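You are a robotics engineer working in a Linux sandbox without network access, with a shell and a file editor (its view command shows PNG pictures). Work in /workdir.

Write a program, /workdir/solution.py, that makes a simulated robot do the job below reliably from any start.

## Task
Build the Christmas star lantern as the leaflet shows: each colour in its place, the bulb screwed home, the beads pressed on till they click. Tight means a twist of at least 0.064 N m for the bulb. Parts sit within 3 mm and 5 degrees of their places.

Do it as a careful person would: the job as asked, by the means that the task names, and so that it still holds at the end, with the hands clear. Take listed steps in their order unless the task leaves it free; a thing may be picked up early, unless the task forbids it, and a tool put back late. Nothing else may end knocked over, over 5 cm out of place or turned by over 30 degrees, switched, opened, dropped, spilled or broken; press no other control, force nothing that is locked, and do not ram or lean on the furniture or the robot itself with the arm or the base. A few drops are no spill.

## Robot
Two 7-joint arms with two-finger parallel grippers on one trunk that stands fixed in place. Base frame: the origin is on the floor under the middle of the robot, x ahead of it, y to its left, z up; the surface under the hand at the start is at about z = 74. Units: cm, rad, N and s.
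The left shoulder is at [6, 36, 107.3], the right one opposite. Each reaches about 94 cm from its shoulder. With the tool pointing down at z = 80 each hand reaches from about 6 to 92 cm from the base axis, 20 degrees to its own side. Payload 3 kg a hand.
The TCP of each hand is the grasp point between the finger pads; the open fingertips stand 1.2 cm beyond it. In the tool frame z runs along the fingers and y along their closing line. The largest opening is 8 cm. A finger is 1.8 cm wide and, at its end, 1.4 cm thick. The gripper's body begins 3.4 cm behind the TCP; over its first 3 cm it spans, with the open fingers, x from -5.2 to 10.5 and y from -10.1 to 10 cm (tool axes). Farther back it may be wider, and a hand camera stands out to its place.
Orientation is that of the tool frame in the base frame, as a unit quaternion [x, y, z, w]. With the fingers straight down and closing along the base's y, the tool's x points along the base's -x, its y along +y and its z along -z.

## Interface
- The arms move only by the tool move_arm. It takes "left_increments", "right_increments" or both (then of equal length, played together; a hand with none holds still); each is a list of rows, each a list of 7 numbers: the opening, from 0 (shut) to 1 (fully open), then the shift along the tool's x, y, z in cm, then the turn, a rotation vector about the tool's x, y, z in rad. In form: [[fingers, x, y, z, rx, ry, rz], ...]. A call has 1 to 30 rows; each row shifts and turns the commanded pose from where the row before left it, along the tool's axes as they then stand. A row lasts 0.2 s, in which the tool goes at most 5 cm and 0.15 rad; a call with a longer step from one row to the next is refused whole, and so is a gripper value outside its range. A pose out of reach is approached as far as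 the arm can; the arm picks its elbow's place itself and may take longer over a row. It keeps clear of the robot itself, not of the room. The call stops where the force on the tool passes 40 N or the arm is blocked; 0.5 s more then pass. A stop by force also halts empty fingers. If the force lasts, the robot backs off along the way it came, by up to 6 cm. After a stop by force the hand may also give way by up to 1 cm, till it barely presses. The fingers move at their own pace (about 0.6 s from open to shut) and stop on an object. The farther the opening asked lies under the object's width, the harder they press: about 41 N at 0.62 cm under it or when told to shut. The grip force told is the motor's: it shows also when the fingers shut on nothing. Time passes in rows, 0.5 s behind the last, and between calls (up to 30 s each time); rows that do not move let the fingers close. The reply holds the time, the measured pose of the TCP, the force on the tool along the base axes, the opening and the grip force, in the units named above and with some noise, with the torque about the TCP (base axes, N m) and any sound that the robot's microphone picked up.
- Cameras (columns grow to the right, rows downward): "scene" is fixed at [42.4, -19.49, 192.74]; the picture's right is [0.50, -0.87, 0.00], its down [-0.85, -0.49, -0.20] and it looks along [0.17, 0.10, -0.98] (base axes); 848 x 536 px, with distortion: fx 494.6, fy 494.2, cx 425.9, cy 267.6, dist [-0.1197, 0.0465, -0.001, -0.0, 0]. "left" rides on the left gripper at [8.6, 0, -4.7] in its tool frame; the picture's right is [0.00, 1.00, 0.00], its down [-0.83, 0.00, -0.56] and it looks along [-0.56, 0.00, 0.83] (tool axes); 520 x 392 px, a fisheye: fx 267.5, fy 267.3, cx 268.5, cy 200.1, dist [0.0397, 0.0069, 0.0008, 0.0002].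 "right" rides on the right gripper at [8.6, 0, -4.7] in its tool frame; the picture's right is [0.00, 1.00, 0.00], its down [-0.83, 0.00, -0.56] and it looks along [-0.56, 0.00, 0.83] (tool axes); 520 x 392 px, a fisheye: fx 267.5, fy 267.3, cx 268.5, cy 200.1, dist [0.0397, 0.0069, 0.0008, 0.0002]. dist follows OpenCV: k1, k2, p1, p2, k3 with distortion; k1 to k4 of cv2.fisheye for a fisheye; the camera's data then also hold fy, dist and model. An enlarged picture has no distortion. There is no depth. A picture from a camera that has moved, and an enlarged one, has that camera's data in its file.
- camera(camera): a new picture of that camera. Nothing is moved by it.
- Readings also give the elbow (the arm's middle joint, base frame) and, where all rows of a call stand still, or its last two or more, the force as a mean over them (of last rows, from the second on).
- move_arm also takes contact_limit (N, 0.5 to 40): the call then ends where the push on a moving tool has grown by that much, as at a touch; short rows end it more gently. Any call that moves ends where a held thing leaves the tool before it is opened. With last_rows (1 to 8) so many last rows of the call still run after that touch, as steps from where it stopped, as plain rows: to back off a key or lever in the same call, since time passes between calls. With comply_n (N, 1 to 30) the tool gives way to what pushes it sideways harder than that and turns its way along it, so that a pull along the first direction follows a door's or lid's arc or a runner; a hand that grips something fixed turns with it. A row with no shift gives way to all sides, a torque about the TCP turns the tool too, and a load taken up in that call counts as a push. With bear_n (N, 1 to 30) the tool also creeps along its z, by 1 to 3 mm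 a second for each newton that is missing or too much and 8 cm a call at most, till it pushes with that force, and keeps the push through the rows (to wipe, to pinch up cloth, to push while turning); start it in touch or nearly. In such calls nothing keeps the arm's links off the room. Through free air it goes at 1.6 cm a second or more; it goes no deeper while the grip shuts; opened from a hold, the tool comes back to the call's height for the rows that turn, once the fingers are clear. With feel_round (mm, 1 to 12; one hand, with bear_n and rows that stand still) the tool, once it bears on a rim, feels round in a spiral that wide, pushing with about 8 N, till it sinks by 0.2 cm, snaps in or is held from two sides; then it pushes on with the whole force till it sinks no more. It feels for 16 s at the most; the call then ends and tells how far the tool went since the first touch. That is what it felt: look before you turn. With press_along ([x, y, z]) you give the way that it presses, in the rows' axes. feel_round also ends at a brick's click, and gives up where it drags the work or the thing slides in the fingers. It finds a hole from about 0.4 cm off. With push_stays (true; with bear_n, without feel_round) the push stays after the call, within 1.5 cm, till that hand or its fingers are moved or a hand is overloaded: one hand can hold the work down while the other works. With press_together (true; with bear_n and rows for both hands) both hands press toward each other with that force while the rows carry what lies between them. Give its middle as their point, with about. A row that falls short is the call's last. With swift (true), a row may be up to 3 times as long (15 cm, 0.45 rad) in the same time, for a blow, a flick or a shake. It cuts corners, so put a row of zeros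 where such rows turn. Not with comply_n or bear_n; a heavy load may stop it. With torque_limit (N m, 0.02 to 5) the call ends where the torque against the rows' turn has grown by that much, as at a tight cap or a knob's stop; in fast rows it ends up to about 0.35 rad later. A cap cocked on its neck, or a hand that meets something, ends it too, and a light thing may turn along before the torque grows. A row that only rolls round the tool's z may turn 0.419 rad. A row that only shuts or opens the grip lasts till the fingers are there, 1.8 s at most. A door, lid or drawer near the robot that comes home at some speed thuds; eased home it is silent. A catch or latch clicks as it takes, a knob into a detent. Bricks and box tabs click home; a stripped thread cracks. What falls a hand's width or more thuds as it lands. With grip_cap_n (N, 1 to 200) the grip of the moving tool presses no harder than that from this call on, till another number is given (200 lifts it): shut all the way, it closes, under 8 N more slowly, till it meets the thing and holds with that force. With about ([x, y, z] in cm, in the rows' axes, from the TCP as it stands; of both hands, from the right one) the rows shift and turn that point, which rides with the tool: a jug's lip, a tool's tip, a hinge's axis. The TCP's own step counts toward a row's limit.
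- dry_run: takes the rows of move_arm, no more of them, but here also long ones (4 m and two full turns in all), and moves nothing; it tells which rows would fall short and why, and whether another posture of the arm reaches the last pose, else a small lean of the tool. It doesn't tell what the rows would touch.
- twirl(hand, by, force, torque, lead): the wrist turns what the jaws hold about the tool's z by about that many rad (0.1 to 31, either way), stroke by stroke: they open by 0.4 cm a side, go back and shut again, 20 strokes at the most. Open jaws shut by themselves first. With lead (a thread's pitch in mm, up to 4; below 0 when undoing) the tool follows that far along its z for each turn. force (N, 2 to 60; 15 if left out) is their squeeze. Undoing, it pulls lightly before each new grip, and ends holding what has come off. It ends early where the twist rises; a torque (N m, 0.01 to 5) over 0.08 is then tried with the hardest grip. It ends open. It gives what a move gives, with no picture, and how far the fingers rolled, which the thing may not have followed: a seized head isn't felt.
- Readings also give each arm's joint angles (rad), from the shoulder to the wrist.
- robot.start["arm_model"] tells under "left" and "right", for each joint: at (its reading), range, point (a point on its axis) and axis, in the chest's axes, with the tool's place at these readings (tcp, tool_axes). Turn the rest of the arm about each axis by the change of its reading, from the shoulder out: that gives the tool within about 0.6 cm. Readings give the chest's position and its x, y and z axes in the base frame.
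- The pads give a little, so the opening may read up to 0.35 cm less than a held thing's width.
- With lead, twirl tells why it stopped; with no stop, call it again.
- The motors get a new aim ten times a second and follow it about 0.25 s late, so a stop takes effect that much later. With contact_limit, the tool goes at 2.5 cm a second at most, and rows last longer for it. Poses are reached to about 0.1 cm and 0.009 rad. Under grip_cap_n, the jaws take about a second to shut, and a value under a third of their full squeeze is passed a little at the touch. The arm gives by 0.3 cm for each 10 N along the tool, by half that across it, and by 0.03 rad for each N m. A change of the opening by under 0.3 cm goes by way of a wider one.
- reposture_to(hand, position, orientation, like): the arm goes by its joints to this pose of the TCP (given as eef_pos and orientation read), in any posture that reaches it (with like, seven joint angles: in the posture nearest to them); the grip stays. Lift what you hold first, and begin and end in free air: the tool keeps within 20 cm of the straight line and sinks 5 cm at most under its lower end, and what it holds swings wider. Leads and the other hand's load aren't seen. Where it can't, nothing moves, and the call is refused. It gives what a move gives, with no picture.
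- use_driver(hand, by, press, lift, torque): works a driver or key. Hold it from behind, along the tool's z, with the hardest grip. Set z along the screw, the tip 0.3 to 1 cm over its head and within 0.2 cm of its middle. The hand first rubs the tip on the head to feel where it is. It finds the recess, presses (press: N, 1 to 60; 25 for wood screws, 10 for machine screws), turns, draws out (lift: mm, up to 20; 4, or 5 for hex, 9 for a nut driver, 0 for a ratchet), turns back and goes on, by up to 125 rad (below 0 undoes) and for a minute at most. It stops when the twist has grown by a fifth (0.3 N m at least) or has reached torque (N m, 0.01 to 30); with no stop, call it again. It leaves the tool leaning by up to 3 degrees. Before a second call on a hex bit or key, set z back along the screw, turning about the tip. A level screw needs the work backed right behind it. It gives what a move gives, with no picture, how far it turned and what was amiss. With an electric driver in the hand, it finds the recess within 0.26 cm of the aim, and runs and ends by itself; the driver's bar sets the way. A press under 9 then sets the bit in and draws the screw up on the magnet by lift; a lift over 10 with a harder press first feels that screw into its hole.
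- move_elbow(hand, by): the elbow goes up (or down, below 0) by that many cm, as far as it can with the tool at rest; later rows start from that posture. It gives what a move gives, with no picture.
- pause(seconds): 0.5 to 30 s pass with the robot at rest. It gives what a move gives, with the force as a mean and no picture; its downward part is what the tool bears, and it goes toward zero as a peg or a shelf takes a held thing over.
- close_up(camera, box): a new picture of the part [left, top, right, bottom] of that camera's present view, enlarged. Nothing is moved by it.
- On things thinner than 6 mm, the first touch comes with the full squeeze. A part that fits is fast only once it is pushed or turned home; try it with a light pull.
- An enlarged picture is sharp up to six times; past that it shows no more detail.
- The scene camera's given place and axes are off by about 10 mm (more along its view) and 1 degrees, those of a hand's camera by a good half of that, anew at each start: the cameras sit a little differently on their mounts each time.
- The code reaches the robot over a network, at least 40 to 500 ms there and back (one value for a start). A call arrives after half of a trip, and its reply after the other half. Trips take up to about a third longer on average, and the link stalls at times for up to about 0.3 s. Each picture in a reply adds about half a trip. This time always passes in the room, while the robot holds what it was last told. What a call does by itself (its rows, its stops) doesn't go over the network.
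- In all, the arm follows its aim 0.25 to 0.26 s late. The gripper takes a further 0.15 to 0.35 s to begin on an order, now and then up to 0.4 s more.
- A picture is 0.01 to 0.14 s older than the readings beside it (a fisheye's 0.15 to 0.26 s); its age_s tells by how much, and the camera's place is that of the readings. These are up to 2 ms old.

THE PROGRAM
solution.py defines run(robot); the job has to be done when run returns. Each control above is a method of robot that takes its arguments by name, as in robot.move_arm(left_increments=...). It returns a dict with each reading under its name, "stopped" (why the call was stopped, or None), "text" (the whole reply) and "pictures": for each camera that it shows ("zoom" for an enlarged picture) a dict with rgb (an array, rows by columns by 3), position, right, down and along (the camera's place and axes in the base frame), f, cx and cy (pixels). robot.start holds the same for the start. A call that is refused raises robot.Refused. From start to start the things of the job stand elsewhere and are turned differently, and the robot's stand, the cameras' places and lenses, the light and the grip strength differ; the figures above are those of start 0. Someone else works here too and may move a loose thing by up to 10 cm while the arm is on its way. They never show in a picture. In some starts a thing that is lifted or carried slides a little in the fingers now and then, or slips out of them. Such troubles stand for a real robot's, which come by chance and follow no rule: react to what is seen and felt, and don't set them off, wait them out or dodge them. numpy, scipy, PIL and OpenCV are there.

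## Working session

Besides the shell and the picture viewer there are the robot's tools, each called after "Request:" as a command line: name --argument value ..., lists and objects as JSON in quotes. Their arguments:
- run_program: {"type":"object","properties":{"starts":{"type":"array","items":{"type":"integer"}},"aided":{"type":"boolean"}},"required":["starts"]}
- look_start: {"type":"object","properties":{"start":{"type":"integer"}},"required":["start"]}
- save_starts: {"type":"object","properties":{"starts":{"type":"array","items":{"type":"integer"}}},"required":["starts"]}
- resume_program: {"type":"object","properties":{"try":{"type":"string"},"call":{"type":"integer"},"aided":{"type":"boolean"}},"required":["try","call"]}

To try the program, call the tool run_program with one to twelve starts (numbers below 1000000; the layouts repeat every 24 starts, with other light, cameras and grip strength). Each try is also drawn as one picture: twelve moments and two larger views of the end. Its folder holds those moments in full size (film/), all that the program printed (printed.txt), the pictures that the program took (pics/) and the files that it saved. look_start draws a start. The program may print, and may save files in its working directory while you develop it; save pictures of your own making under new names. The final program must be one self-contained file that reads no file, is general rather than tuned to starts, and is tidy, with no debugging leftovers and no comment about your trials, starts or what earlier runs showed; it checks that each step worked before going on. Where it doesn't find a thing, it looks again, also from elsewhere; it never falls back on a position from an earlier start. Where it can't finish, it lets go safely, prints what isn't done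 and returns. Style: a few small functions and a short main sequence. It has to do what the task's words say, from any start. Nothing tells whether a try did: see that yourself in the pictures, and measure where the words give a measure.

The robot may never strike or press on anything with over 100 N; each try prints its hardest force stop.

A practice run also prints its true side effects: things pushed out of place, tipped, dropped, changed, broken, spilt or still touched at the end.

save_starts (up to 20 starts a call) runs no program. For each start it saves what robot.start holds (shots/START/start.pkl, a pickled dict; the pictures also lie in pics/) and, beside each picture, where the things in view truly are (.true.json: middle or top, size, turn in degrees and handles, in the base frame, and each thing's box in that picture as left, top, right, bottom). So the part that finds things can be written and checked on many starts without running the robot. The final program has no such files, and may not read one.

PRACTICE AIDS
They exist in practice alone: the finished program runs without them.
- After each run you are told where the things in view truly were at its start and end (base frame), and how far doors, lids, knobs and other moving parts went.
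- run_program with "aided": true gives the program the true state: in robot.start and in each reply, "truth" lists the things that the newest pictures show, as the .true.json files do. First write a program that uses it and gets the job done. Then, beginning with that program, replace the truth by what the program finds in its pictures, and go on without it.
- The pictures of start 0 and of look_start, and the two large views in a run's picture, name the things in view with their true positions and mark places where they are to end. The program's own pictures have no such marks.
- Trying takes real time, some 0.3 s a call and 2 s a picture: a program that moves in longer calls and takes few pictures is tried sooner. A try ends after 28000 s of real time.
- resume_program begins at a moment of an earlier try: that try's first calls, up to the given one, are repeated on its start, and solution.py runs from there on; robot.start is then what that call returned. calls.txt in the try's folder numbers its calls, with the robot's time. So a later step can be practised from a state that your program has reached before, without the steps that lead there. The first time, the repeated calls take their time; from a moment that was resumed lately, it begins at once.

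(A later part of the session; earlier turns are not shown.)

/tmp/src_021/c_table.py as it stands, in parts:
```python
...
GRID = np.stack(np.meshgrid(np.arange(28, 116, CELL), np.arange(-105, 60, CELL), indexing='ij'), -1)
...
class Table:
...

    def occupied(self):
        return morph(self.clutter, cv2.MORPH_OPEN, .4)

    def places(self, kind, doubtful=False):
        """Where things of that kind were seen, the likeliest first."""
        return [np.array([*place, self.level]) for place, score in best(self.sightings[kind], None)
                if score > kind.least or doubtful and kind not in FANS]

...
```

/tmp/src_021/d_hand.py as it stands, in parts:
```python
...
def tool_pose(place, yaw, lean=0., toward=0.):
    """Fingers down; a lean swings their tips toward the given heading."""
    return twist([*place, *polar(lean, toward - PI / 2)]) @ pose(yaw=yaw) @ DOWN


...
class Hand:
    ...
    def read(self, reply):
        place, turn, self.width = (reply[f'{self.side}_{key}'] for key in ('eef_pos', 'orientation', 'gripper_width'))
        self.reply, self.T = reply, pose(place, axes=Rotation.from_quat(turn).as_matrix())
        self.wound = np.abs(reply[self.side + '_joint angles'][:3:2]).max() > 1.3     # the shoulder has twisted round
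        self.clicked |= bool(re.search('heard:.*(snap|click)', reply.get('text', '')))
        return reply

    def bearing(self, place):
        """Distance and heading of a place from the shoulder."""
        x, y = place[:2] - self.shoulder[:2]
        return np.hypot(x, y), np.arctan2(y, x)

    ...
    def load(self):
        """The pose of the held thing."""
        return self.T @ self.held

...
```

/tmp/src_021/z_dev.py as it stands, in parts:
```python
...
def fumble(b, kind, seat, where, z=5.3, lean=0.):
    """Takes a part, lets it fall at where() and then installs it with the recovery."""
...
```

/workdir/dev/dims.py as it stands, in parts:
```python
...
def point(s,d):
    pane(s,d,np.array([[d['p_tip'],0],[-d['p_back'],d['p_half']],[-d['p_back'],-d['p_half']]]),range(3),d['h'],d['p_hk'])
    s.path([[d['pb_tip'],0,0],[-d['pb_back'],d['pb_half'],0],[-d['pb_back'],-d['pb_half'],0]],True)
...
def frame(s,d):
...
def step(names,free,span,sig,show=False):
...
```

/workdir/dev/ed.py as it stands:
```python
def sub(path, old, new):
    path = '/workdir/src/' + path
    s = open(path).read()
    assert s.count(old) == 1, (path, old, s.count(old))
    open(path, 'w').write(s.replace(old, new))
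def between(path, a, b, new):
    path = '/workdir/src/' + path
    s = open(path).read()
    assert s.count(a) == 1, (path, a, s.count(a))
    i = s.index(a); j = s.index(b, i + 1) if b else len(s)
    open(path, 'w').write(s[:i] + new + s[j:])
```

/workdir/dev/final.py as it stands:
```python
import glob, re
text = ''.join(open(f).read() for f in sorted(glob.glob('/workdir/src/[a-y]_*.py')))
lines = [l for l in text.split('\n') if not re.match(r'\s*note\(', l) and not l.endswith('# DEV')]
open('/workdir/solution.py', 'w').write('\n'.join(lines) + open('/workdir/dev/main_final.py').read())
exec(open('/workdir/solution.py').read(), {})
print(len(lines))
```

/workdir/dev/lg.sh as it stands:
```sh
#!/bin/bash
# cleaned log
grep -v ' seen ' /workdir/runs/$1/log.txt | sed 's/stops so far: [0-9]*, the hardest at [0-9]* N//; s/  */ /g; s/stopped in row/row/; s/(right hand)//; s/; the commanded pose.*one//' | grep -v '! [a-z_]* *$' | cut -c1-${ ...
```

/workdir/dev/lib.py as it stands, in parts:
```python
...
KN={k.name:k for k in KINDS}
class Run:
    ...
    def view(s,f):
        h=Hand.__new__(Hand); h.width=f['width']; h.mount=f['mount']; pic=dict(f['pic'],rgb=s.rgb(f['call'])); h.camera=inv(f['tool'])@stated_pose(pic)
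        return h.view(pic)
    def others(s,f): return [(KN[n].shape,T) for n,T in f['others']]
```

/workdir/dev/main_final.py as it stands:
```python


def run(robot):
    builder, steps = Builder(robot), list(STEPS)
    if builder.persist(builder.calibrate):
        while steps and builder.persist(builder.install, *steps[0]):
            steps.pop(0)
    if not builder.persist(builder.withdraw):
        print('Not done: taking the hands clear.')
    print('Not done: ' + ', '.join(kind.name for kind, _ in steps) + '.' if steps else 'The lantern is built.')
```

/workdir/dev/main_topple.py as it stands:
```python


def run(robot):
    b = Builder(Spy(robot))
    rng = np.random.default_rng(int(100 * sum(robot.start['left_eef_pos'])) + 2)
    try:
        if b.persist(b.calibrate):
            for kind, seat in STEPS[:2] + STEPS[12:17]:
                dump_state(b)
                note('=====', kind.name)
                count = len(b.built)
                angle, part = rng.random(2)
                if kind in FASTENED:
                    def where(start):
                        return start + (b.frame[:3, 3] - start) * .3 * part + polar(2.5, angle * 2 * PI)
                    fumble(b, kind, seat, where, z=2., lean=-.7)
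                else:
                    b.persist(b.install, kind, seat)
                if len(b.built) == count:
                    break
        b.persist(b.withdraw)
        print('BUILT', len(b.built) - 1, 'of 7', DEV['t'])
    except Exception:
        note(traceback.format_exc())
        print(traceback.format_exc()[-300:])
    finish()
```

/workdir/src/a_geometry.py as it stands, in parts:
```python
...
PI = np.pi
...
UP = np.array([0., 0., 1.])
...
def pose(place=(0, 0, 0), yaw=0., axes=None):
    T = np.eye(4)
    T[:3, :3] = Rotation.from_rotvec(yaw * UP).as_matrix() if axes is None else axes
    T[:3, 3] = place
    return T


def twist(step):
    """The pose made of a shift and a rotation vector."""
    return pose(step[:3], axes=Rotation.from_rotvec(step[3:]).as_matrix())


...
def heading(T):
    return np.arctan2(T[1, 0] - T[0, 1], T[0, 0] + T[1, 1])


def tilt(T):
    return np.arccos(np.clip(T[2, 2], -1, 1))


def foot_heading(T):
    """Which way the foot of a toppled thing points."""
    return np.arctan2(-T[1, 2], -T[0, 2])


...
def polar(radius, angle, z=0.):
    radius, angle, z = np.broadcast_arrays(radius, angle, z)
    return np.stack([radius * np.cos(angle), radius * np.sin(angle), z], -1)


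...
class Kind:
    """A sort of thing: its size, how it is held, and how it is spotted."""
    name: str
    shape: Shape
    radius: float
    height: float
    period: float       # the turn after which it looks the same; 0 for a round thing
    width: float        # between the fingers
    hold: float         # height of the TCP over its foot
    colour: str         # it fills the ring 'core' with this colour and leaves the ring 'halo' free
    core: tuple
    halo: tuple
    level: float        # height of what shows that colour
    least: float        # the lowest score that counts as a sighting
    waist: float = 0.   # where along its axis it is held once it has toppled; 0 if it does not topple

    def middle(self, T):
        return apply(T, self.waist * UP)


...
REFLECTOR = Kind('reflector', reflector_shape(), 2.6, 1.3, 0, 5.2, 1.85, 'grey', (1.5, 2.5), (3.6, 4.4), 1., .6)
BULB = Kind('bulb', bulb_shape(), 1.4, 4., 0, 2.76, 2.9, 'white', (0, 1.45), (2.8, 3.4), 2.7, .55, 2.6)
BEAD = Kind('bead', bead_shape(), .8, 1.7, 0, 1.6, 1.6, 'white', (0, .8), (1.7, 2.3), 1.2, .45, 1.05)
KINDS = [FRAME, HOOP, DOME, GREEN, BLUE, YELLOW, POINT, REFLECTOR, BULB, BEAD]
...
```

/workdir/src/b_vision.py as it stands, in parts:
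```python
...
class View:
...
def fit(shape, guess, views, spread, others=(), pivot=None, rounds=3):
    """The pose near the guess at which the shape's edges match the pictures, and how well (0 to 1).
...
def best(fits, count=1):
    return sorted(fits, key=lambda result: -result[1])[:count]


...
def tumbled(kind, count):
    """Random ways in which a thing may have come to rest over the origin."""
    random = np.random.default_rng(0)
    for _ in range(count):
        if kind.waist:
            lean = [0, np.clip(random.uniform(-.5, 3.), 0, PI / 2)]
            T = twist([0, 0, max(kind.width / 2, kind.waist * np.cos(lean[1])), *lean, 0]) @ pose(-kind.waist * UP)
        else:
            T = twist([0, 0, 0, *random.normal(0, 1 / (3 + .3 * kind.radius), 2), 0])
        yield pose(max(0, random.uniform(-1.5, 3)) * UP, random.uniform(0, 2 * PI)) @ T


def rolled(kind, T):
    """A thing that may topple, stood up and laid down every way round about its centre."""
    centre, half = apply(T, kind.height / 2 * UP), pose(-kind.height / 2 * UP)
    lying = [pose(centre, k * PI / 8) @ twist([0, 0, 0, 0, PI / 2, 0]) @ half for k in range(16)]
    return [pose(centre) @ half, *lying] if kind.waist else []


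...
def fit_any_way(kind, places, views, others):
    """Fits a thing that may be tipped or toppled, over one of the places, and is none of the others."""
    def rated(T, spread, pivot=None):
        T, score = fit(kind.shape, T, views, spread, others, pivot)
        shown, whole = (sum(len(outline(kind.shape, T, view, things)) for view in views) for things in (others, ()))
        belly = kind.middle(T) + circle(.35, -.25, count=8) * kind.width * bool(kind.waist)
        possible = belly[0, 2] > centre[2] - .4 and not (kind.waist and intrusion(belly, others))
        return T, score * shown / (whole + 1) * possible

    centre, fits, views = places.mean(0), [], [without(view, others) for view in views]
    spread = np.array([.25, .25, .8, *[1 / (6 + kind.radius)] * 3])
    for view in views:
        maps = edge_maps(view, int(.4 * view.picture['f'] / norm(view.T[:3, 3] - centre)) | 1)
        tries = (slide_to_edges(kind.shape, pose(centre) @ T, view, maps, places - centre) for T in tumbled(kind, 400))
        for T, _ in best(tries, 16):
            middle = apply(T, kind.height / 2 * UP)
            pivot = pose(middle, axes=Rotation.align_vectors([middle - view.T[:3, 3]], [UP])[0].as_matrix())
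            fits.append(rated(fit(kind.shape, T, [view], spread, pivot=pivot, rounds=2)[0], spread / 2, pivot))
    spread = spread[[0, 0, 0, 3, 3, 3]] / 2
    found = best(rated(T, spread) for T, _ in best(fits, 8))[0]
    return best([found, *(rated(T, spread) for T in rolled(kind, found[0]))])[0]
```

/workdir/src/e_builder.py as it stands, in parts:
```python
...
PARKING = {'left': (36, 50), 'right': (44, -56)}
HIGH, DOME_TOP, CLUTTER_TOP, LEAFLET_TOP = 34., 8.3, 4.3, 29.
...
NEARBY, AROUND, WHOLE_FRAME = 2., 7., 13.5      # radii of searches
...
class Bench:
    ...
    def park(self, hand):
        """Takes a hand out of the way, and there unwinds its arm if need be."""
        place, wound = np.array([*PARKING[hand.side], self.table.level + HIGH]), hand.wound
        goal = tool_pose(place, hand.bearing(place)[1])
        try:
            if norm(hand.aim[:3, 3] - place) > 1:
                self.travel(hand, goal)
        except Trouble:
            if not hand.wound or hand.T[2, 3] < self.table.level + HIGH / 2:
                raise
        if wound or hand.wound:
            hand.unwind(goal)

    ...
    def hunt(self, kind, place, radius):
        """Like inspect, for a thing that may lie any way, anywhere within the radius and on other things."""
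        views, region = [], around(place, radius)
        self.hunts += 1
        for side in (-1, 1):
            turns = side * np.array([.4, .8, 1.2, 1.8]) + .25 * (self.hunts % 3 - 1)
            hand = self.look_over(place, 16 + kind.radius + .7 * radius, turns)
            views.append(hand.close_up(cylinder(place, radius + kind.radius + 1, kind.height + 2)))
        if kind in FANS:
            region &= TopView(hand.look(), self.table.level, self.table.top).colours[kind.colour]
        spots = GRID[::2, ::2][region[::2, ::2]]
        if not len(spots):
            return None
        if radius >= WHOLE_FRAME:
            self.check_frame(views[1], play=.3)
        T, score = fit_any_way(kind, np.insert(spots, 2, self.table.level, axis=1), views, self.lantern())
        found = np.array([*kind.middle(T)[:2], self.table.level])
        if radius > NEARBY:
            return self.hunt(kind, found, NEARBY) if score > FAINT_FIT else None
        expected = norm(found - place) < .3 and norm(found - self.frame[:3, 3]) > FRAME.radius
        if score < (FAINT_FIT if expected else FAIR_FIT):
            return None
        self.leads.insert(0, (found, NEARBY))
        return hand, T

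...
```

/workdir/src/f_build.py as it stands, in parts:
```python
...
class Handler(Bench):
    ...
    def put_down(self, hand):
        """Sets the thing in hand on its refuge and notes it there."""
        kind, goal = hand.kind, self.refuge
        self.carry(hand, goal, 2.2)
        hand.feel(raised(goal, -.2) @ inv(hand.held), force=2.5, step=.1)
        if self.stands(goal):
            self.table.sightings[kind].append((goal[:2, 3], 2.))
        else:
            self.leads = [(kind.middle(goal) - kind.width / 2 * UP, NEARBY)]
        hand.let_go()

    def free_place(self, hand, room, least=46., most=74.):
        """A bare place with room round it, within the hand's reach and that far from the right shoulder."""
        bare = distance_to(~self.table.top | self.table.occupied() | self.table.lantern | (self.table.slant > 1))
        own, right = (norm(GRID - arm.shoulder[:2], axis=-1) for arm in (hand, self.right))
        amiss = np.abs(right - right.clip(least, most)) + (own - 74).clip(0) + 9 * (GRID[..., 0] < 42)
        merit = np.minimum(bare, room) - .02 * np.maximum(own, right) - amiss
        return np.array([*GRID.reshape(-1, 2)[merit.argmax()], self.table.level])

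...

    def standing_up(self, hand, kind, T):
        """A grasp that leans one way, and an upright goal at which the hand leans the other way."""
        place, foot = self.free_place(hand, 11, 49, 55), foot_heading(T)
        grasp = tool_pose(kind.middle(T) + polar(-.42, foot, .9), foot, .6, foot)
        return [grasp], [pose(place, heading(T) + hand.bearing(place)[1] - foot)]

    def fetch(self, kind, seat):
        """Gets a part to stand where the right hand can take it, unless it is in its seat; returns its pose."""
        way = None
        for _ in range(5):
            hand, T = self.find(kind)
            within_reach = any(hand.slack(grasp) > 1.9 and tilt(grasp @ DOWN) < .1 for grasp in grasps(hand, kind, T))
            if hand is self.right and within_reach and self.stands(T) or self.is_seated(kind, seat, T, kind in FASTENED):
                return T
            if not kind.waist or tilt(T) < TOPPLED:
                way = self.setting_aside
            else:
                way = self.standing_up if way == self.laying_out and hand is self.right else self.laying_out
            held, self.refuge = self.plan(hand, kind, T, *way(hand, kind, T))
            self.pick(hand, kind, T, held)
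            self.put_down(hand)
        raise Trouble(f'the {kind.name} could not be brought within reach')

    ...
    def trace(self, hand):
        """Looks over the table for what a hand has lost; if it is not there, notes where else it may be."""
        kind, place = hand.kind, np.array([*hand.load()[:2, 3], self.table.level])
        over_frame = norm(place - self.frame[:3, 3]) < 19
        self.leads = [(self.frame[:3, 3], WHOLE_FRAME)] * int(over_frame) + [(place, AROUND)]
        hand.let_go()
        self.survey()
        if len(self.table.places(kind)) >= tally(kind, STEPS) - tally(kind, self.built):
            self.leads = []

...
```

```bash
cd /workdir; grep -n "way#\|pick bead\|carry bead" runs/024_start130/log.txt | sed -n 5,34p | cut -c1-110; grep "way#" runs/024_start131/log.txt | head -16 | cut -c1-90;  grep "way#" runs/024_start129/log.txt | head -4 | cut -c1-90
```

```text
247:[213 606s]   fit#65 pick bead 0.77 at [61.39 13.61 73.97] moved [-0.059  0.     0.008  0.     0.    -0.   
262:[229 630s]   way#66 hunt bead 0.59 at [60.44  9.99 74.73] moved [-2.964 -4.211  0.756 -0.95   1.342  0.884
263:[229 630s]   way#67 hunt bead 0.59 at [60.44  9.99 74.73] moved [-2.964 -4.211  0.756 -0.95   1.342  0.884
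267:[233 665s]   way#68 hunt bead 0.67 at [60.44 10.   74.73] moved [-0.364 -0.999  0.76  -0.877  1.411  0.938
268:[233 665s]   way#69 hunt bead 0.67 at [60.44 10.   74.73] moved [-0.364 -0.999  0.76  -0.877  1.411  0.938
271:[235 698s]   fit#70 pick bead 0.71 at [60.45 10.06 74.67] moved [ 0.064  0.007  0.056 -0.004 -0.012 -0.002
276:[241 714s]   fit#71 carry bead 0.60 at [ 65.09 -69.9   77.14] moved [-0.037  0.073  0.044 -0.    -0.001  0
277:[241 714s]   fit#72 carry bead 0.75 at [ 65.   -69.91  77.12] moved [-0.011  0.122  0.116  0.     0.005  0
284:[248 733s]   way#73 hunt bead 0.52 at [ 64.54 -69.26  74.75] moved [ 0.335  0.142  0.775  0.408  1.553 -0.
285:[248 733s]   way#74 hunt bead 0.52 at [ 64.54 -69.26  74.75] moved [ 0.335  0.142  0.775  0.408  1.553 -0.
294:[259 776s]   way#75 hunt bead 0.62 at [ 65.45 -69.79  74.78] moved [ 0.051  0.007  0.801 -1.955  0.554  1.
295:[259 776s]   way#76 hunt bead 0.62 at [ 65.45 -69.79  74.78] moved [ 0.051  0.007  0.801 -1.955  0.554  1.
298:[261 805s]   fit#77 pick bead 0.73 at [ 65.53 -69.8   74.67] moved [ 0.108 -0.032 -0.066  0.004 -0.025 -0.
303:[266 815s]   fit#78 carry bead 0.56 at [ 65.34 -69.8   77.18] moved [-0.113 -0.066 -0.017  0.001  0.017 -0
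304:[266 815s]   fit#79 carry bead 0.66 at [ 65.33 -69.76  77.2 ] moved [-0.133 -0.095  0.016  0.001  0.018 -0
311:[273 830s]   way#80 hunt bead 0.55 at [ 64.41 -69.23  74.72] moved [ 0.214  0.171  0.743  0.4    1.531 -0.
312:[273 830s]   way#81 hunt bead 0.55 at [ 64.41 -69.23  74.72] moved [ 0.214  0.171  0.743  0.4    1.531 -0.
321:[284 874s]   way#82 hunt bead 0.62 at [ 65.33 -69.73  74.71] moved [-0.07   0.07   0.733 -1.953  0.532  1.
322:[284 874s]   way#83 hunt bead 0.62 at [ 65.33 -69.73  74.71] moved [-0.07   0.07   0.733 -1.953  0.532  1.
325:[286 905s]   fit#84 pick bead 0.73 at [ 65.39 -69.77  74.65] moved [ 0.061  0.003 -0.067  0.    -0.004 -0.
330:[291 914s]   fit#85 carry bead 0.20 at [ 65.13 -69.9   77.25] moved [-0.027  0.007  0.007  0.     0.013  0
331:[291 914s]   fit#86 carry bead 0.64 at [ 65.25 -69.83  77.43] moved [-0.2   -0.111 -0.056  0.     0.018 -0
338:[298 930s]   way#87 hunt bead 0.68 at [ 65.43 -69.33  74.68] moved [ 1.23   0.07   0.704 -1.954  0.491  1.
339:[298 930s]   way#88 hunt bead 0.68 at [ 65.43 -69.33  74.68] moved [ 1.23   0.07   0.704 -1.954  0.491  1.
342:[300 954s]   fit#89 pick bead 0.61 at [ 65.58 -69.34  74.68] moved [ 0.004 -0.061 -0.135  0.004 -0.013 -0.
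347:[305 966s]   fit#90 carry bead 0.50 at [ 55.34 -58.78  76.31] moved [-0.049 -0.055  0.019 -0.003 -0.003 -0
348:[305 966s]   fit#91 carry bead 0.68 at [ 55.47 -58.74  76.35] moved [-0.152 -0.152  0.057 -0.008  0.105 -0
358:[315 984s]   way#93 hunt bead 0.62 at [ 55.   -58.78  74.75] moved [ 0.599 -0.182  0.779 -2.017  0.435  1.
359:[315 984s]   way#94 hunt bead 0.62 at [ 55.   -58.78  74.75] moved [ 0.599 -0.182  0.779 -2.017  0.435  1.
362:[317 1016s]   fit#95 pick bead 0.75 at [ 55.09 -58.78  74.67] moved [ 0.085 -0.043 -0.078 -0.005 -0.023 -0
[124 252s]   way#24 hunt bulb 0.73 at [51.96 12.37 74.59] moved [ 0.958  2.774  0.562  1.0
[124 252s]   way#25 hunt bulb 0.73 at [51.96 12.37 74.59] moved [ 0.958  2.774  0.562  1.0
[160 351s]   way#28 hunt bulb 0.71 at [ 62.91 -58.04  74.64] moved [ 0.708  1.963  0.619  
[160 351s]   way#29 hunt bulb 0.71 at [ 62.91 -58.04  74.64] moved [ 0.708  1.963  0.619  
[174 406s]   way#33 hunt bulb 0.58 at [ 75.33 -61.46  73.9 ] moved [ 1.73  -0.464 -0.122 -
[174 406s]   way#34 hunt bulb 0.58 at [ 75.33 -61.46  73.9 ] moved [ 1.73  -0.464 -0.122 -
[194 463s]   way#40 hunt bulb 0.74 at [ 48.1  -68.28  74.52] moved [ 1.497 -2.48   0.498 -
[194 463s]   way#41 hunt bulb 0.74 at [ 48.1  -68.28  74.52] moved [ 1.497 -2.48   0.498 -
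[208 509s]   way#45 hunt bulb 0.60 at [ 75.65 -61.94  74.17] moved [ 2.053 -0.941  0.142 -
[208 509s]   way#46 hunt bulb 0.60 at [ 75.65 -61.94  74.17] moved [ 2.053 -0.941  0.142 -
[225 557s]   way#51 hunt bulb 0.72 at [ 54.85 -60.74  74.59] moved [ 2.652 -1.14   0.565 -
[225 557s]   way#52 hunt bulb 0.72 at [ 54.85 -60.74  74.59] moved [ 2.652 -1.14   0.565 -
[239 603s]   way#56 hunt bulb 0.74 at [ 75.99 -61.76  74.53] moved [ 2.389 -0.763  0.503 -
[239 603s]   way#57 hunt bulb 0.74 at [ 75.99 -61.76  74.53] moved [ 2.389 -0.763  0.503 -
[255 656s]   way#61 hunt bulb 0.61 at [ 75.92 -61.93  73.85] moved [ 2.318 -0.926 -0.177 -
[255 656s]   way#62 hunt bulb 0.61 at [ 75.92 -61.93  73.85] moved [ 2.318 -0.926 -0.177 -
[146 290s]   way#28 hunt bulb 0.75 at [ 52.57 -14.14  74.64] moved [ 1.971  2.663  0.627  
[146 290s]   way#29 hunt bulb 0.75 at [ 52.57 -14.14  74.64] moved [ 1.971  2.663  0.627  
[164 344s]   way#33 hunt bulb 0.55 at [ 69.47 -64.79  73.8 ] moved [ 1.673 -0.786 -0.209 -
[164 344s]   way#34 hunt bulb 0.55 at [ 69.47 -64.79  73.8 ] moved [ 1.673 -0.786 -0.209 -
```

```bash
cd /workdir; cat > /tmp/e.py <<'E'
exec(open('/workdir/dev/ed.py').read())
sub('a_geometry.py', """0 if it does not topple
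""", """0 if it does not topple
    lying: float = 0.   # its tilt then
""")
sub('a_geometry.py', "2.7, .55, 2.6)", "2.7, .55, 2.6, 1.26)")
sub('a_geometry.py', "1.2, .45, 1.05)", "1.2, .45, 1.05, PI / 2)")
sub('b_vision.py', "np.clip(random.uniform(-.5, 3.), 0, PI / 2)]", "kind.lying * np.clip(random.uniform(-.3, 2.), 0, 1)]")
sub('b_vision.py', "twist([0, 0, 0, 0, PI / 2, 0]) @ half", "twist([0, 0, 0, 0, kind.lying, 0]) @ half")
sub('b_vision.py', """    spread = spread[[0, 0, 0, 3, 3, 3]] / 2
    found = best(rated(T, spread) for T, _ in best(fits, 8))[0]
    return best([found, *(rated(T, spread) for T in rolled(kind, found[0]))])[0]
""", """    found = best(rated(T, spread[[0, 0, 0, 3, 3, 3]] / 2) for T, _ in best(fits, 8))[0]
    return best([found, *(rated(T, np.array([.3, .3, .15, .02, .02, .1])) for T in rolled(kind, found[0]))])[0]
""")
E
python3 /tmp/e.py; cat > /tmp/t1.py <<'E'
exec(open('/workdir/dev/lib.py').read())
for a in sys.argv[1:]:
    r,n=a.split(':'); n=int(n); R=Run('*'+r)
    f=R.fit(n); g=R.fit(n-1)
    views=[R.view(g),R.view(f)]
    t=time.time()
    T,s=fit_any_way(KN[f['name']],f['spread'],views,R.others(f))
    print(a,f['name'],'old %.2f %.2f %.2f'%(f['score'],tilt(f['T']),foot_heading(f['T'])),'new %.2f %.2f %.2f'%(s,tilt(T),foot_heading(T)),T[:3,3],'%.0fs'%(time.time()-t),flush=True)
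E
(python3 /tmp/t1.py 130:74 130:81 131:34 131:46 117:83 117:100 > /tmp/o1 2>&1 &  python3 /tmp/t1.py 131:62 129:34 131:25 117:116 117:189 117:50 > /tmp/o2 2>&1; wait); cat /tmp/o1 /tmp/o2
```

```text
130:74 bead old 0.52 1.59 2.61 new 0.68 1.59 -0.54 [ 65.448 -69.8    74.759] 34s
130:81 bead old 0.55 1.57 2.63 new 0.70 1.59 -0.51 [ 65.334 -69.746  74.728] 33s
131:34 bulb old 0.58 0.88 -0.33 new 0.76 1.24 -0.34 [ 75.828 -61.629  74.604] 23s
131:46 bulb old 0.60 1.08 -0.40 new 0.76 1.25 -0.33 [ 75.881 -61.852  74.573] 23s
117:83 bead old 0.38 1.00 -0.53 new 0.61 1.59 -0.19 [ 61.809 -64.899  74.765] 33s
117:100 bead old 0.58 1.18 -0.22 new 0.66 1.59 -0.19 [ 61.812 -64.895  74.749] 34s
131:62 bulb old 0.61 0.94 -0.34 new 0.65 1.25 -0.34 [ 76.268 -62.06   74.563] 24s
129:34 bulb old 0.55 0.88 -0.43 new 0.74 1.26 -0.42 [ 69.958 -64.993  74.588] 24s
131:25 bulb old 0.73 1.26 1.47 new 0.73 1.26 1.46 [51.968 12.373 74.583] 23s
117:116 bead old 0.50 0.09 1.09 new 0.69 1.58 -0.51 [ 59.83  -76.72   74.736] 34s
117:189 bead old 0.40 0.57 -0.65 new 0.52 1.60 1.27 [ 56.447 -49.051  74.841] 35s
117:50 bead old 0.69 0.00 -0.85 new 0.69 0.00 -1.52 [ 57.081 -21.659  74.128] 32s
```

```bash
cd /workdir; cat > /tmp/e.py <<'E'
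exec(open('/workdir/dev/ed.py').read())
between('f_build.py', "    def standing_up(", "    def fetch(", '''    def standing_up(self, hand, kind, T):
        """A grasp that leans one way, and a goal, upright or about to rock upright, at which it leans the other way."""
        place, foot, lean = self.free_place(hand, 11, 49, 55), foot_heading(T), max(0, kind.lying - 1.35)
        outward = hand.bearing(place)[1]
        goal = twist([*place + lean * kind.width / 2 * UP, *polar(lean, outward - PI / 2)])
        return [tool_pose(kind.middle(T) + polar(-.42, foot, .9), foot, .5, foot)], [goal @ pose(yaw=heading(T) + outward - foot)]

''')
sub('f_build.py', """            else:
                way = self.standing_up if way == self.laying_out and hand is self.right else self.laying_out
""", """            elif way == self.laying_out and hand is self.right and np.cos(foot_heading(T) - hand.bearing(T[:3, 3])[1]) > .7:
                way = self.standing_up
            else:
                way = self.laying_out
""")
sub('f_build.py', "self.leads = [(kind.middle(goal) - kind.width / 2 * UP, NEARBY)]", "self.leads = [(self.table.under(kind.middle(goal)), NEARBY)]")
sub('f_build.py', "np.array([*hand.load()[:2, 3], self.table.level])", "self.table.under(hand.load()[:2, 3])")
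sub('f_build.py', "np.array([*GRID.reshape(-1, 2)[merit.argmax()], self.table.level])", "self.table.under(GRID.reshape(-1, 2)[merit.argmax()])")
sub('e_builder.py', "np.array([*kind.middle(T)[:2], self.table.level])", "self.table.under(kind.middle(T))")
sub('e_builder.py', "np.array([*PARKING[hand.side], self.table.level + HIGH])", "self.table.under(PARKING[hand.side]) + HIGH * UP")
sub('e_builder.py', "np.array([.4, .8, 1.2, 1.8])", "np.array([.6, .9, 1.3, 1.8])")
sub('c_table.py', "return [np.array([*place, self.level]) for", "return [self.under(place) for")
sub('c_table.py', """    def occupied(self):
""", """    def under(self, point):
        return np.array([point[0], point[1], self.level])

    def occupied(self):
""")
E
python3 /tmp/e.py; python3 - <<'E'
s=open('/workdir/dev/main_topple.py').read()
s=s.replace("return start + (b.frame[:3, 3] - start) * .3 * part + polar(2.5, angle * 2 * PI)","return start + polar(1.5, angle * 2 * PI)")
s=s.replace("fumble(b, kind, seat, where, z=2., lean=-.7)","fumble(b, kind, seat, where, z=2.2, lean=-.7)")
open('/workdir/dev/main_topple.py','w').write(s)
E
dev/mk.sh dev/main_topple.py
```

```text
1642 /workdir/solution.py
```

Request:
run_program --starts '[133,134,135,136]' --aided true

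```text
start 133: the program ran to its end; ended at 1052 s after 396 calls; force stops 0; side effects: parol bead2 on the floor; picture: runs/025_start133/film.png
truly, at the start (base frame, cm): lantern frame middle [72.6, -19.9, 76.1], turned -90.0 degrees; star point middle [56.3, -38.3, 75.4], turned -90.0 degrees; fan pane middle [76.6, 20.1, 75.4], turned -108.0 degrees; star point middle [53.0, -46.2, 75.4], turned -97.0 degrees; fan pane middle [61.4, 3.4, 75.4], turned -79.0 degrees; star point middle [52.6, -57.0, 75.4], turned -80.0 degrees; fan pane middle [70.3, 0.6, 75.4], turned -85.0 degrees; star point middle [62.9, -73.6, 75.4], turned -178.0 degrees; fan pane middle [82.2, -0.1, 75.4], turned -136.0 degrees; star point middle [51.0, 29.6, 75.4], turned -86.0 degrees; fan pane middle [89.4, 15.9, 75.4], turned -159.0 degrees; shell dome middle [73.2, -50.0, 77.7], turned -77.0 degrees; reflector middle [66.1, 24.2, 74.7], turned 15.0 degrees; hoop middle [73.5, -52.9, 74.4], turned -91.0 degrees; bulb middle [59.6, 21.9, 76.0], turned 171.0 degrees; bead middle [55.1, 8.3, 74.8], turned -167.0 degrees
truly, at the end (base frame, cm): lantern frame middle [72.3, -20.2, 76.1], turned -90.0 degrees; star point middle [56.3, -38.3, 75.4], turned -90.0 degrees; fan pane middle [76.6, 20.1, 75.4], turned -108.0 degrees; star point middle [53.0, -46.2, 75.4], turned -97.0 degrees; fan pane middle [61.4, 3.4, 75.4], turned -79.0 degrees; star point middle [52.6, -57.0, 75.4], turned -80.0 degrees; fan pane middle [70.3, 0.6, 75.4], turned -85.0 degrees; star point middle [62.9, -73.6, 75.4], turned -178.0 degrees; fan pane middle [82.2, -0.1, 75.4], turned -136.0 degrees; star point middle [51.0, 29.6, 75.4], turned -86.0 degrees; fan pane middle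 [89.4, 15.9, 75.4], turned -159.0 degrees; shell dome middle [70.3, -20.2, 78.3], turned -90.0 degrees; hoop middle [70.8, -20.1, 76.7], turned -90.0 degrees; bead middle [82.1, -20.1, 78.0], turned 144.0 degrees; bead middle [74.3, -9.4, 78.0], turned -2.0 degrees; bead middle [-54.2, -98.7, 0.7], turned 49.0 degrees
BUILT 7 of 7 1051.6

start 134: the program ran to its end; ended at 1216 s after 417 calls; force stops 0; side effects: none; picture: runs/025_start134/film.png
truly, at the start (base frame, cm): lantern frame middle [63.2, -29.9, 76.1], turned -91.0 degrees; star point middle [46.9, -51.1, 75.4], turned -96.0 degrees; fan pane middle [76.2, 14.2, 75.4], turned 179.0 degrees; star point middle [49.9, -62.8, 75.4], turned 57.0 degrees; fan pane middle [54.0, -1.7, 75.4], turned -9.0 degrees; star point middle [48.4, -80.7, 75.4], turned 158.0 degrees; fan pane middle [67.2, -9.5, 75.4], turned -95.0 degrees; star point middle [50.5, -72.3, 75.4], turned -91.0 degrees; fan pane middle [83.4, -1.2, 75.4], turned -67.0 degrees; star point middle [50.4, -11.8, 75.4], turned -84.0 degrees; fan pane middle [60.5, 16.9, 75.4], turned -50.0 degrees; shell dome middle [68.3, -59.2, 77.7], turned -61.0 degrees; reflector middle [75.5, -12.2, 74.7], turned 103.0 degrees; hoop middle [68.9, -62.1, 74.4], turned -85.0 degrees; bulb middle [60.0, -9.0, 76.0], turned 141.0 degrees; bead middle [45.1, -21.1, 74.8], turned -9.0 degrees
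truly, at the end (base frame, cm): lantern frame middle [62.8, -30.4, 76.1], turned -92.0 degrees; star point middle [46.9, -51.1, 75.4], turned -96.0 degrees; fan pane middle [76.2, 14.2, 75.4], turned 179.0 degrees; star point middle [49.7, -62.8, 75.4], turned 57.0 degrees; fan pane middle [54.0, -1.7, 75.4], turned -9.0 degrees; star point middle [48.4, -80.7, 75.4], turned 158.0 degrees; fan pane middle [67.2, -9.5, 75.4], turned -95.0 degrees; star point middle [50.5, -72.3, 75.4], turned -91.0 degrees; fan pane middle [83.4, -1.2, 75.4], turned -67.0 degrees; star point middle [50.4, -11.8, 75.4], turned -84.0 degrees; fan pane middle [60.5, 16.9, 75.4], turned -50.0 degrees; shell dome middle [60.9, -30.3, 78.3], turned -92.0 degrees; hoop middle [61.2, -30.4, 76.7], turned -20.0 degrees; bead middle [65.1, -19.7, 78.0], turned 134.0 degrees; bead middle [44.4, -4.0, 74.8], turned -151.0 degrees; bead middle [72.6, -30.7, 78.0], turned -161.0 degrees
Mishap: the fingers met something at the bead.
BUILT 7 of 7 1216.1

start 135: the program ran to its end; ended at 1520 s after 580 calls; force stops 0; side effects: parol bead0 on the floor; picture: runs/025_start135/film.png
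truly, at the start (base frame, cm): lantern frame middle [64.0, -15.0, 76.1], turned -90.0 degrees; star point middle [45.1, -32.9, 75.4], turned 16.0 degrees; fan pane middle [74.2, 22.0, 75.4], turned -93.0 degrees; star point middle [48.7, -40.7, 75.4], turned -93.0 degrees; fan pane middle [55.7, 4.9, 75.4], turned -83.0 degrees; star point middle [48.7, -49.3, 75.4], turned -91.0 degrees; fan pane middle [63.9, 10.2, 75.4], turned -85.0 degrees; star point middle [47.3, -57.7, 75.4], turned -140.0 degrees; fan pane middle [76.8, 7.5, 75.4], turned -129.0 degrees; star point middle [46.1, 16.4, 75.4], turned -61.0 degrees; fan pane middle [60.7, 25.8, 75.4], turned -178.0 degrees; shell dome middle [66.2, -50.3, 77.7], turned -48.0 degrees; reflector middle [90.1, 15.8, 74.7], turned 92.0 degrees; hoop middle [67.6, -48.6, 74.4], turned -85.0 degrees; bulb middle [64.2, 36.1, 76.0], turned 35.0 degrees; bead middle [80.8, 20.5, 74.8], turned 101.0 degrees
truly, at the end (base frame, cm): lantern frame middle [64.0, -16.1, 76.1], turned -90.0 degrees; star point middle [45.1, -32.9, 75.4], turned 16.0 degrees; fan pane middle [74.2, 22.0, 75.4], turned -93.0 degrees; star point middle [48.7, -40.7, 75.4], turned -93.0 degrees; fan pane middle [55.7, 4.9, 75.4], turned -83.0 degrees; star point middle [48.7, -49.3, 75.4], turned -91.0 degrees; fan pane middle [63.9, 10.2, 75.4], turned -85.0 degrees; star point middle [47.3, -57.7, 75.4], turned -140.0 degrees; fan pane middle [76.8, 7.5, 75.4], turned -129.0 degrees; star point middle [46.1, 16.4, 75.4], turned -61.0 degrees; fan pane middle [60.7, 25.8, 75.4], turned -178.0 degrees; shell dome middle [62.2, -16.5, 78.3], turned -18.0 degrees; hoop middle [62.4, -16.1, 76.7], turned -91.0 degrees; bead middle [31.9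, 2.6, 0.7], turned 43.0 degrees; bead middle [53.3, -9.4, 78.0], turned 146.0 degrees; bead middle [66.0, -5.3, 78.0], turned 16.0 degrees
Mishap: the right arm did not get there: out of reach.
BUILT 7 of 7 1519.6

start 136: the program ran to its end; ended at 1442 s after 486 calls; force stops 0; side effects: none; picture: runs/025_start136/film.png
truly, at the start (base frame, cm): lantern frame middle [59.4, -19.0, 76.1], turned -87.0 degrees; star point middle [47.9, -37.5, 75.4], turned -146.0 degrees; fan pane middle [84.0, 23.9, 75.4], turned 152.0 degrees; star point middle [49.1, -46.0, 75.4], turned -95.0 degrees; fan pane middle [55.2, 1.8, 75.4], turned -92.0 degrees; star point middle [48.9, -57.2, 75.4], turned -85.0 degrees; fan pane middle [65.2, 1.3, 75.4], turned 95.0 degrees; star point middle [46.7, -71.6, 75.4], turned 178.0 degrees; fan pane middle [86.4, 5.9, 75.4], turned 88.0 degrees; star point middle [48.5, 31.3, 75.4], turned -12.0 degrees; fan pane middle [67.6, 23.3, 75.4], turned -78.0 degrees; shell dome middle [71.5, -54.1, 77.7], turned -87.0 degrees; reflector middle [49.5, 12.3, 74.7], turned -87.0 degrees; hoop middle [68.5, -52.1, 74.4], turned -78.0 degrees; bulb middle [73.7, 2.7, 76.0], turned 36.0 degrees; bead middle [57.7, 30.7, 74.8], turned -117.0 degrees
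truly, at the end (base frame, cm): lantern frame middle [59.3, -19.3, 76.1], turned -88.0 degrees; star point middle [47.9, -37.5, 75.4], turned -146.0 degrees; fan pane middle [84.0, 23.9, 75.4], turned 152.0 degrees; star point middle [49.1, -46.0, 75.4], turned -95.0 degrees; fan pane middle [55.2, 1.8, 75.4], turned -92.0 degrees; star point middle [48.9, -57.2, 75.4], turned -85.0 degrees; fan pane middle [65.2, 1.3, 75.4], turned 95.0 degrees; star point middle [46.7, -71.6, 75.4], turned 178.0 degrees; fan pane middle [86.4, 5.9, 75.4], turned 88.0 degrees; star point middle [48.5, 31.3, 75.4], turned -12.0 degrees; fan pane middle [67.6, 23.3, 75.4], turned -78.0 degrees; shell dome middle [57.3, -19.3, 78.3], turned -88.0 degrees; hoop middle [57.7, -19.3, 76.7], turned -88.0 degrees; bead middle [10.0, 14.8, 5.3], turned -87.0 degrees; bead middle [48.4, -13.0, 78.0], turned 103.0 degrees; bead middle [69.0, -19.0, 78.0], turned -117.0 degrees
BUILT 7 of 7 1441.6
```

```bash
cd /workdir; cat > dev/top.sh <<'E'
for s in "$@"; do echo "#### $s"; W=150 /workdir/dev/lg.sh $s | awk '/ move r /{m=$0} /feel r .*step.: 0.3/{split(m,a,"[][]"); split(a[4],b," "); if (b[4]^2+b[5]^2>.2) print a[2],"| STAND",a[4],"|",substr($0,index($0,"}")+1,45)} /DROPPED|RESULT|TROUBLE|thud/{print substr($0,1,130)} / way#/{w=$5" "$6" "$8" "$9" "$10} / tilt /{print $1,$2,$3,$4,w}' ; done 2>&1 | cut -c1-150
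E
bash dev/top.sh 025_start133 025_start134 025_start135 025_start136
```

```text
#### 025_start133
[89 194s] DROPPED bulb [53.5 -7.8 74. ]
[117 254s] tilt 1.27, bulb 0.74 [58.24 4.5 74.53]
[134 308s] tilt 1.27, bulb 0.72 [ 54.38 -79.31
137 328s | STAND  52.37 -77.27 81.24 -0.35 -0.33 -0.81 |  False err [ 0.067 -0.017 0.009 -0.003 -0.001
[173 483s] RESULT bulb True
[219 570s] DROPPED bead [54.2 9.5 74. ]
[259 650s] RESULT bead True
[270 670s] DROPPED bead [52. 9.9 74. ]
[294 726s] tilt 1.59, bead 0.63 [51.82 9.21 74.81]
[309 792s] tilt 1.58, bead 0.64 [ 67.23 -52.64
312 818s | STAND  65.97 -52.32 80.6 -0.14 -0.47 -0.29 |  False err [0.08 0.05 0.059 0.003 0.002 0.004
[323 844s] tilt 0.01, bead 0.73 [ 49.3 -69.42
[340 900s] RESULT bead True
[351 919s] DROPPED bead [ 49.9 -11.2 74. ]
[352 920s] ! move_arm heard: thud, thud, thud, thud 
[372 968s] tilt 0.01, bead 0.83 [ 51.9 -19.87
[376 997s] tilt 0.01, bead 0.75 [ 51.84 -19.87
[395 1047s] RESULT bead True
#### 025_start134
[52 120s] DROPPED bulb [60.6 -7.7 74.1]
[80 186s] tilt 1.42, bulb 0.66 [60.8 1.08 75.1
[96 244s] tilt 1.19, bulb 0.73 [ 62.15 -84.46
99 265s | STAND  59.89 -82.64 81.58 -0.32 -0.37 -0.67 |  False err [ 0.12 0.147 -0.096 0.004 -0.004 0
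[135 416s] RESULT bulb True
[184 512s] DROPPED bead [ 44.3 -22.3 74.1]
[221 590s] RESULT bead True
[228 603s] tilt 1.61, bead 0.47 [ 44.99 -17.42
[242 662s] tilt 1.59, bead 0.64 [ 65.36 -62.31
245 690s | STAND  64.04 -61.6 80.77 -0.24 -0.43 -0.48 |  False err [ 0.012 0.008 0.051 -0.002 -0.003 
[256 717s] tilt 0.02, bead 0.63 [ 56.8 -54.74
[264 758s] DROPPED bead [ 58.2 -55.3 74.2]
[291 820s] tilt 1.57, bead 0.64 [ 56.44 -56.41
[295 851s] tilt 1.59, bead 0.65 [ 56.42 -56.43
[309 911s] tilt 1.59, bead 0.65 [ 63.86 -68.01
312 934s | STAND  62.5 -67.53 80.78 -0.16 -0.46 -0.34 |  True err [-0.312 -0.04 -0.672 0.001 -0.002 0
[313 938s] TROUBLE the fingers met something at the bead
[317 946s] tilt 1.58, bead 0.60 [ 63.82 -68.
[331 1003s] tilt 1.60, bead 0.65 [ 64.11 -67.79
334 1032s | STAND  62.82 -67.13 80.74 -0.21 -0.44 -0.47 |  False err [ 0.071 -0.002 0.073 0.005 0. -0.0
[345 1058s] tilt 0.01, bead 0.74 [ 56.14 -49.54
[368 1116s] RESULT bead True
[379 1137s] DROPPED bead [ 48. -44.8 74.1]
[416 1212s] RESULT bead True
#### 025_start135
[130 268s] DROPPED bulb [48.9 8. 73.9]
[162 330s] tilt 1.19, bulb 0.77 [53. 17.95 74.46]
[181 385s] tilt 1.18, bulb 0.68 [ 59.88 -71.14
184 406s | STAND  57.61 -69.72 81.33 -0.25 -0.41 -0.55 |  False err [ 0.171 -0.018 0.226 -0.002 -0.001
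[223 566s] RESULT bulb True
[279 663s] DROPPED bead [67.1 2.1 73.9]
[285 670s] TROUBLE the right arm did not get there: out of reach
[289 678s] tilt 0.93, bead 0.43 [ 70.7 -13.86
[293 714s] tilt 0.99, bead 0.20 [ 72.77 -11.87
[297 740s] tilt 1.60, bead 0.63 [66.2 1.35 74.74]
[301 775s] tilt 1.60, bead 0.56 [66.24 1.38 74.7
[316 836s] tilt 1.60, bead 0.63 [ 58.87 -69.97
319 862s | STAND  57.83 -69.32 80.55 -0.24 -0.42 -0.53 |  False err [ 0.082 0.174 -0.033 -0.004 0.003 
[330 888s] tilt 0.00, bead 0.71 [ 49.93 -68.64
[351 947s] RESULT bead True
[387 1014s] DROPPED bead [44.9 -1. 73.9]
[388 1015s] ! move_arm heard: thud, thud 
[420 1079s] tilt 1.47, bead 0.43 [39.58 1.16 74.21]
[424 1107s] tilt 1.00, bead 0.34 [36.41 0.21 79.05]
[448 1162s] RESULT bead True
[486 1232s] DROPPED bead [44.8 0.2 73.9]
[515 1291s] tilt 1.57, bead 0.58 [49.71 -3.18 74.71]
[519 1322s] tilt 1.59, bead 0.62 [49.71 -3.16 74.72]
[538 1392s] tilt 1.58, bead 0.61 [ 61.55 -65.75
541 1422s | STAND  60.4 -65.29 80.57 -0.18 -0.46 -0.37 |  False err [-0.023 -0.067 0.041 -0.005 0.003 
[552 1448s] tilt 0.00, bead 0.71 [ 60.06 -45.51
[577 1513s] RESULT bead True
#### 025_start136
[74 177s] DROPPED bulb [56.3 13. 74. ]
[103 241s] tilt 1.24, bulb 0.61 [58.13 10.62 74.63]
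[118 297s] tilt 1.48, bulb 0.64 [ 60.14 -75.53
121 317s | STAND  57.64 -73.83 81.3 -0.28 -0.41 -0.6  |  False err [-0.036 -0.056 -0.046 0.002 0. -0.
[159 491s] RESULT bulb True
[232 629s] ! move_arm heard: thud 
[232 629s] DROPPED bead [43.9 -7.5 74. ]
[255 677s] tilt 1.02, bead 0.28 [ 63.52 -16.35
[259 713s] tilt 0.03, bead 0.78 [44.57 -2.16 74.21]
[265 750s] tilt 0.01, bead 0.70 [44.57 -2.17 74.17]
[281 804s] RESULT bead True
[311 868s] DROPPED bead [45.2 8.4 74. ]
[338 927s] tilt 0.02, bead 0.83 [48.48 2.31 74.1
[342 958s] tilt 0.01, bead 0.73 [48.45 2.33 74.13]
[360 1008s] RESULT bead True
[367 1019s] tilt 1.59, bead 0.61 [44.92 7.84 74.79]
[383 1087s] tilt 1.61, bead 0.57 [ 61.83 -65.46
386 1112s | STAND  60.63 -64.85 80.63 -0.2 -0.43 -0.45 |  False err [-0.177 -0.018 -0.163 -0.003 -0.00
[397 1137s] tilt 0.01, bead 0.74 [ 58.71 -52.23
[407 1174s] DROPPED bead [ 59.7 -53.4 74.1]
[434 1228s] tilt 1.58, bead 0.60 [ 58.48 -53.18
[438 1266s] tilt 1.60, bead 0.55 [ 58.52 -53.16
[452 1327s] tilt 1.59, bead 0.55 [ 62.35 -65.06
455 1357s | STAND  61.04 -64.95 80.62 -0.03 -0.49 -0.06 |  False err [-0.023 0.015 -0.066 -0. -0.001 -0
[466 1382s] tilt 0.02, bead 0.68 [ 56.83 -40.91
[485 1438s] RESULT bead True
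```

```bash
cd /workdir && python3 dev/final.py && wc -l solution.py && grep -n -E "note\(|DEV|truth|print\(" solution.py; python3 -m py_compile solution.py && echo ok; diff /tmp/final_023.py solution.py | head -300
```

```text
1444
1453 solution.py
589:def footprint(kind, place):
605:    def note(self, views):
631:                        allowed &= ~footprint(kind, place)
965:        self.table.note(views)
1055:        self.table.note([hand.look()])
1436:                print(f'Mishap: {trouble}.')
1452:        print('Not done: taking the hands clear.')
1453:    print('Not done: ' + ', '.join(kind.name for kind, _ in steps) + '.' if steps else 'The lantern is built.')
ok
180c180
<     return shape.ring(2.6, 0, count=48).hollow(2.4, 2.6, 1.29)
---
>     return shape.ring(2.6, 0, count=48).hollow(2.4, 2.6, 1.29).hollow(1.28, 2.6, .28)
221a222
>     lying: float = 0.   # its tilt then
237,238c238,239
< BULB = Kind('bulb', bulb_shape(), 1.4, 4., 0, 2.76, 2.9, 'white', (0, 1.45), (2.8, 3.4), 2.7, .55, 2.6)
< BEAD = Kind('bead', bead_shape(), .8, 1.7, 0, 1.6, 1.6, 'white', (0, .8), (1.7, 2.3), 1.2, .45, 1.05)
---
> BULB = Kind('bulb', bulb_shape(), 1.4, 4., 0, 2.76, 2.9, 'white', (0, 1.45), (2.8, 3.4), 2.7, .55, 2.6, 1.26)
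> BEAD = Kind('bead', bead_shape(), .8, 1.7, 0, 1.6, 1.6, 'white', (0, .8), (1.7, 2.3), 1.2, .45, 1.05, PI / 2)
454c455
<             lean = [0, np.clip(random.uniform(-.5, 3.), 0, PI / 2)]
---
>             lean = [0, kind.lying * np.clip(random.uniform(-.3, 2.), 0, 1)]
464c465
<     lying = [pose(centre, k * PI / 8) @ twist([0, 0, 0, 0, PI / 2, 0]) @ half for k in range(16)]
---
>     lying = [pose(centre, k * PI / 8) @ twist([0, 0, 0, 0, kind.lying, 0]) @ half for k in range(16)]
492,494c493,494
<     spread = spread[[0, 0, 0, 3, 3, 3]] / 2
<     found = best(rated(T, spread) for T, _ in best(fits, 8))[0]
<     return best([found, *(rated(T, spread) for T in rolled(kind, found[0]))])[0]
---
>     found = best(rated(T, spread[[0, 0, 0, 3, 3, 3]] / 2) for T, _ in best(fits, 8))[0]
>     return best([found, *(rated(T, np.array([.3, .3, .15, .02, .02, .1])) for T in rolled(kind, found[0]))])[0]
633a634,636
>     def under(self, point):
>         return np.array([point[0], point[1], self.level])
> 
639c642
<         return [np.array([*place, self.level]) for place, score in best(self.sightings[kind], None)
---
>         return [self.under(place) for place, score in best(self.sightings[kind], None)
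935c938
<         place, wound = np.array([*PARKING[hand.side], self.table.level + HIGH]), hand.wound
---
>         place, wound = self.table.under(PARKING[hand.side]) + HIGH * UP, hand.wound
1067c1070
<             turns = side * np.array([.4, .8, 1.2, 1.8]) + .25 * (self.hunts % 3 - 1)
---
>             turns = side * np.array([.6, .9, 1.3, 1.8]) + .25 * (self.hunts % 3 - 1)
1078c1081
<         found = np.array([*kind.middle(T)[:2], self.table.level])
---
>         found = self.table.under(kind.middle(T))
1202c1205
<             self.leads = [(kind.middle(goal) - kind.width / 2 * UP, NEARBY)]
---
>             self.leads = [(self.table.under(kind.middle(goal)), NEARBY)]
1211c1214
<         return np.array([*GRID.reshape(-1, 2)[merit.argmax()], self.table.level])
---
>         return self.table.under(GRID.reshape(-1, 2)[merit.argmax()])
1225,1228c1228,1232
<         """A grasp that leans one way, and an upright goal at which the hand leans the other way."""
<         place, foot = self.free_place(hand, 11, 49, 55), foot_heading(T)
<         grasp = tool_pose(kind.middle(T) + polar(-.42, foot, .9), foot, .6, foot)
<         return [grasp], [pose(place, heading(T) + hand.bearing(place)[1] - foot)]
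---
>         """A grasp that leans one way, and a goal, upright or about to rock upright, at which it leans the other way."""
>         place, foot, lean = self.free_place(hand, 11, 49, 55), foot_heading(T), max(0, kind.lying - 1.35)
>         outward = hand.bearing(place)[1]
>         goal = twist([*place + lean * kind.width / 2 * UP, *polar(lean, outward - PI / 2)])
>         return [tool_pose(kind.middle(T) + polar(-.42, foot, .9), foot, .5, foot)], [goal @ pose(yaw=heading(T) + outward - foot)]
1239a1244,1245
>             elif way == self.laying_out and hand is self.right and np.cos(foot_heading(T) - hand.bearing(T[:3, 3])[1]) > .7:
>                 way = self.standing_up
1241c1247
<                 way = self.standing_up if way == self.laying_out and hand is self.right else self.laying_out
---
>                 way = self.laying_out
1256c1262
<         kind, place = hand.kind, np.array([*hand.load()[:2, 3], self.table.level])
---
>         kind, place = hand.kind, self.table.under(hand.load()[:2, 3])
```

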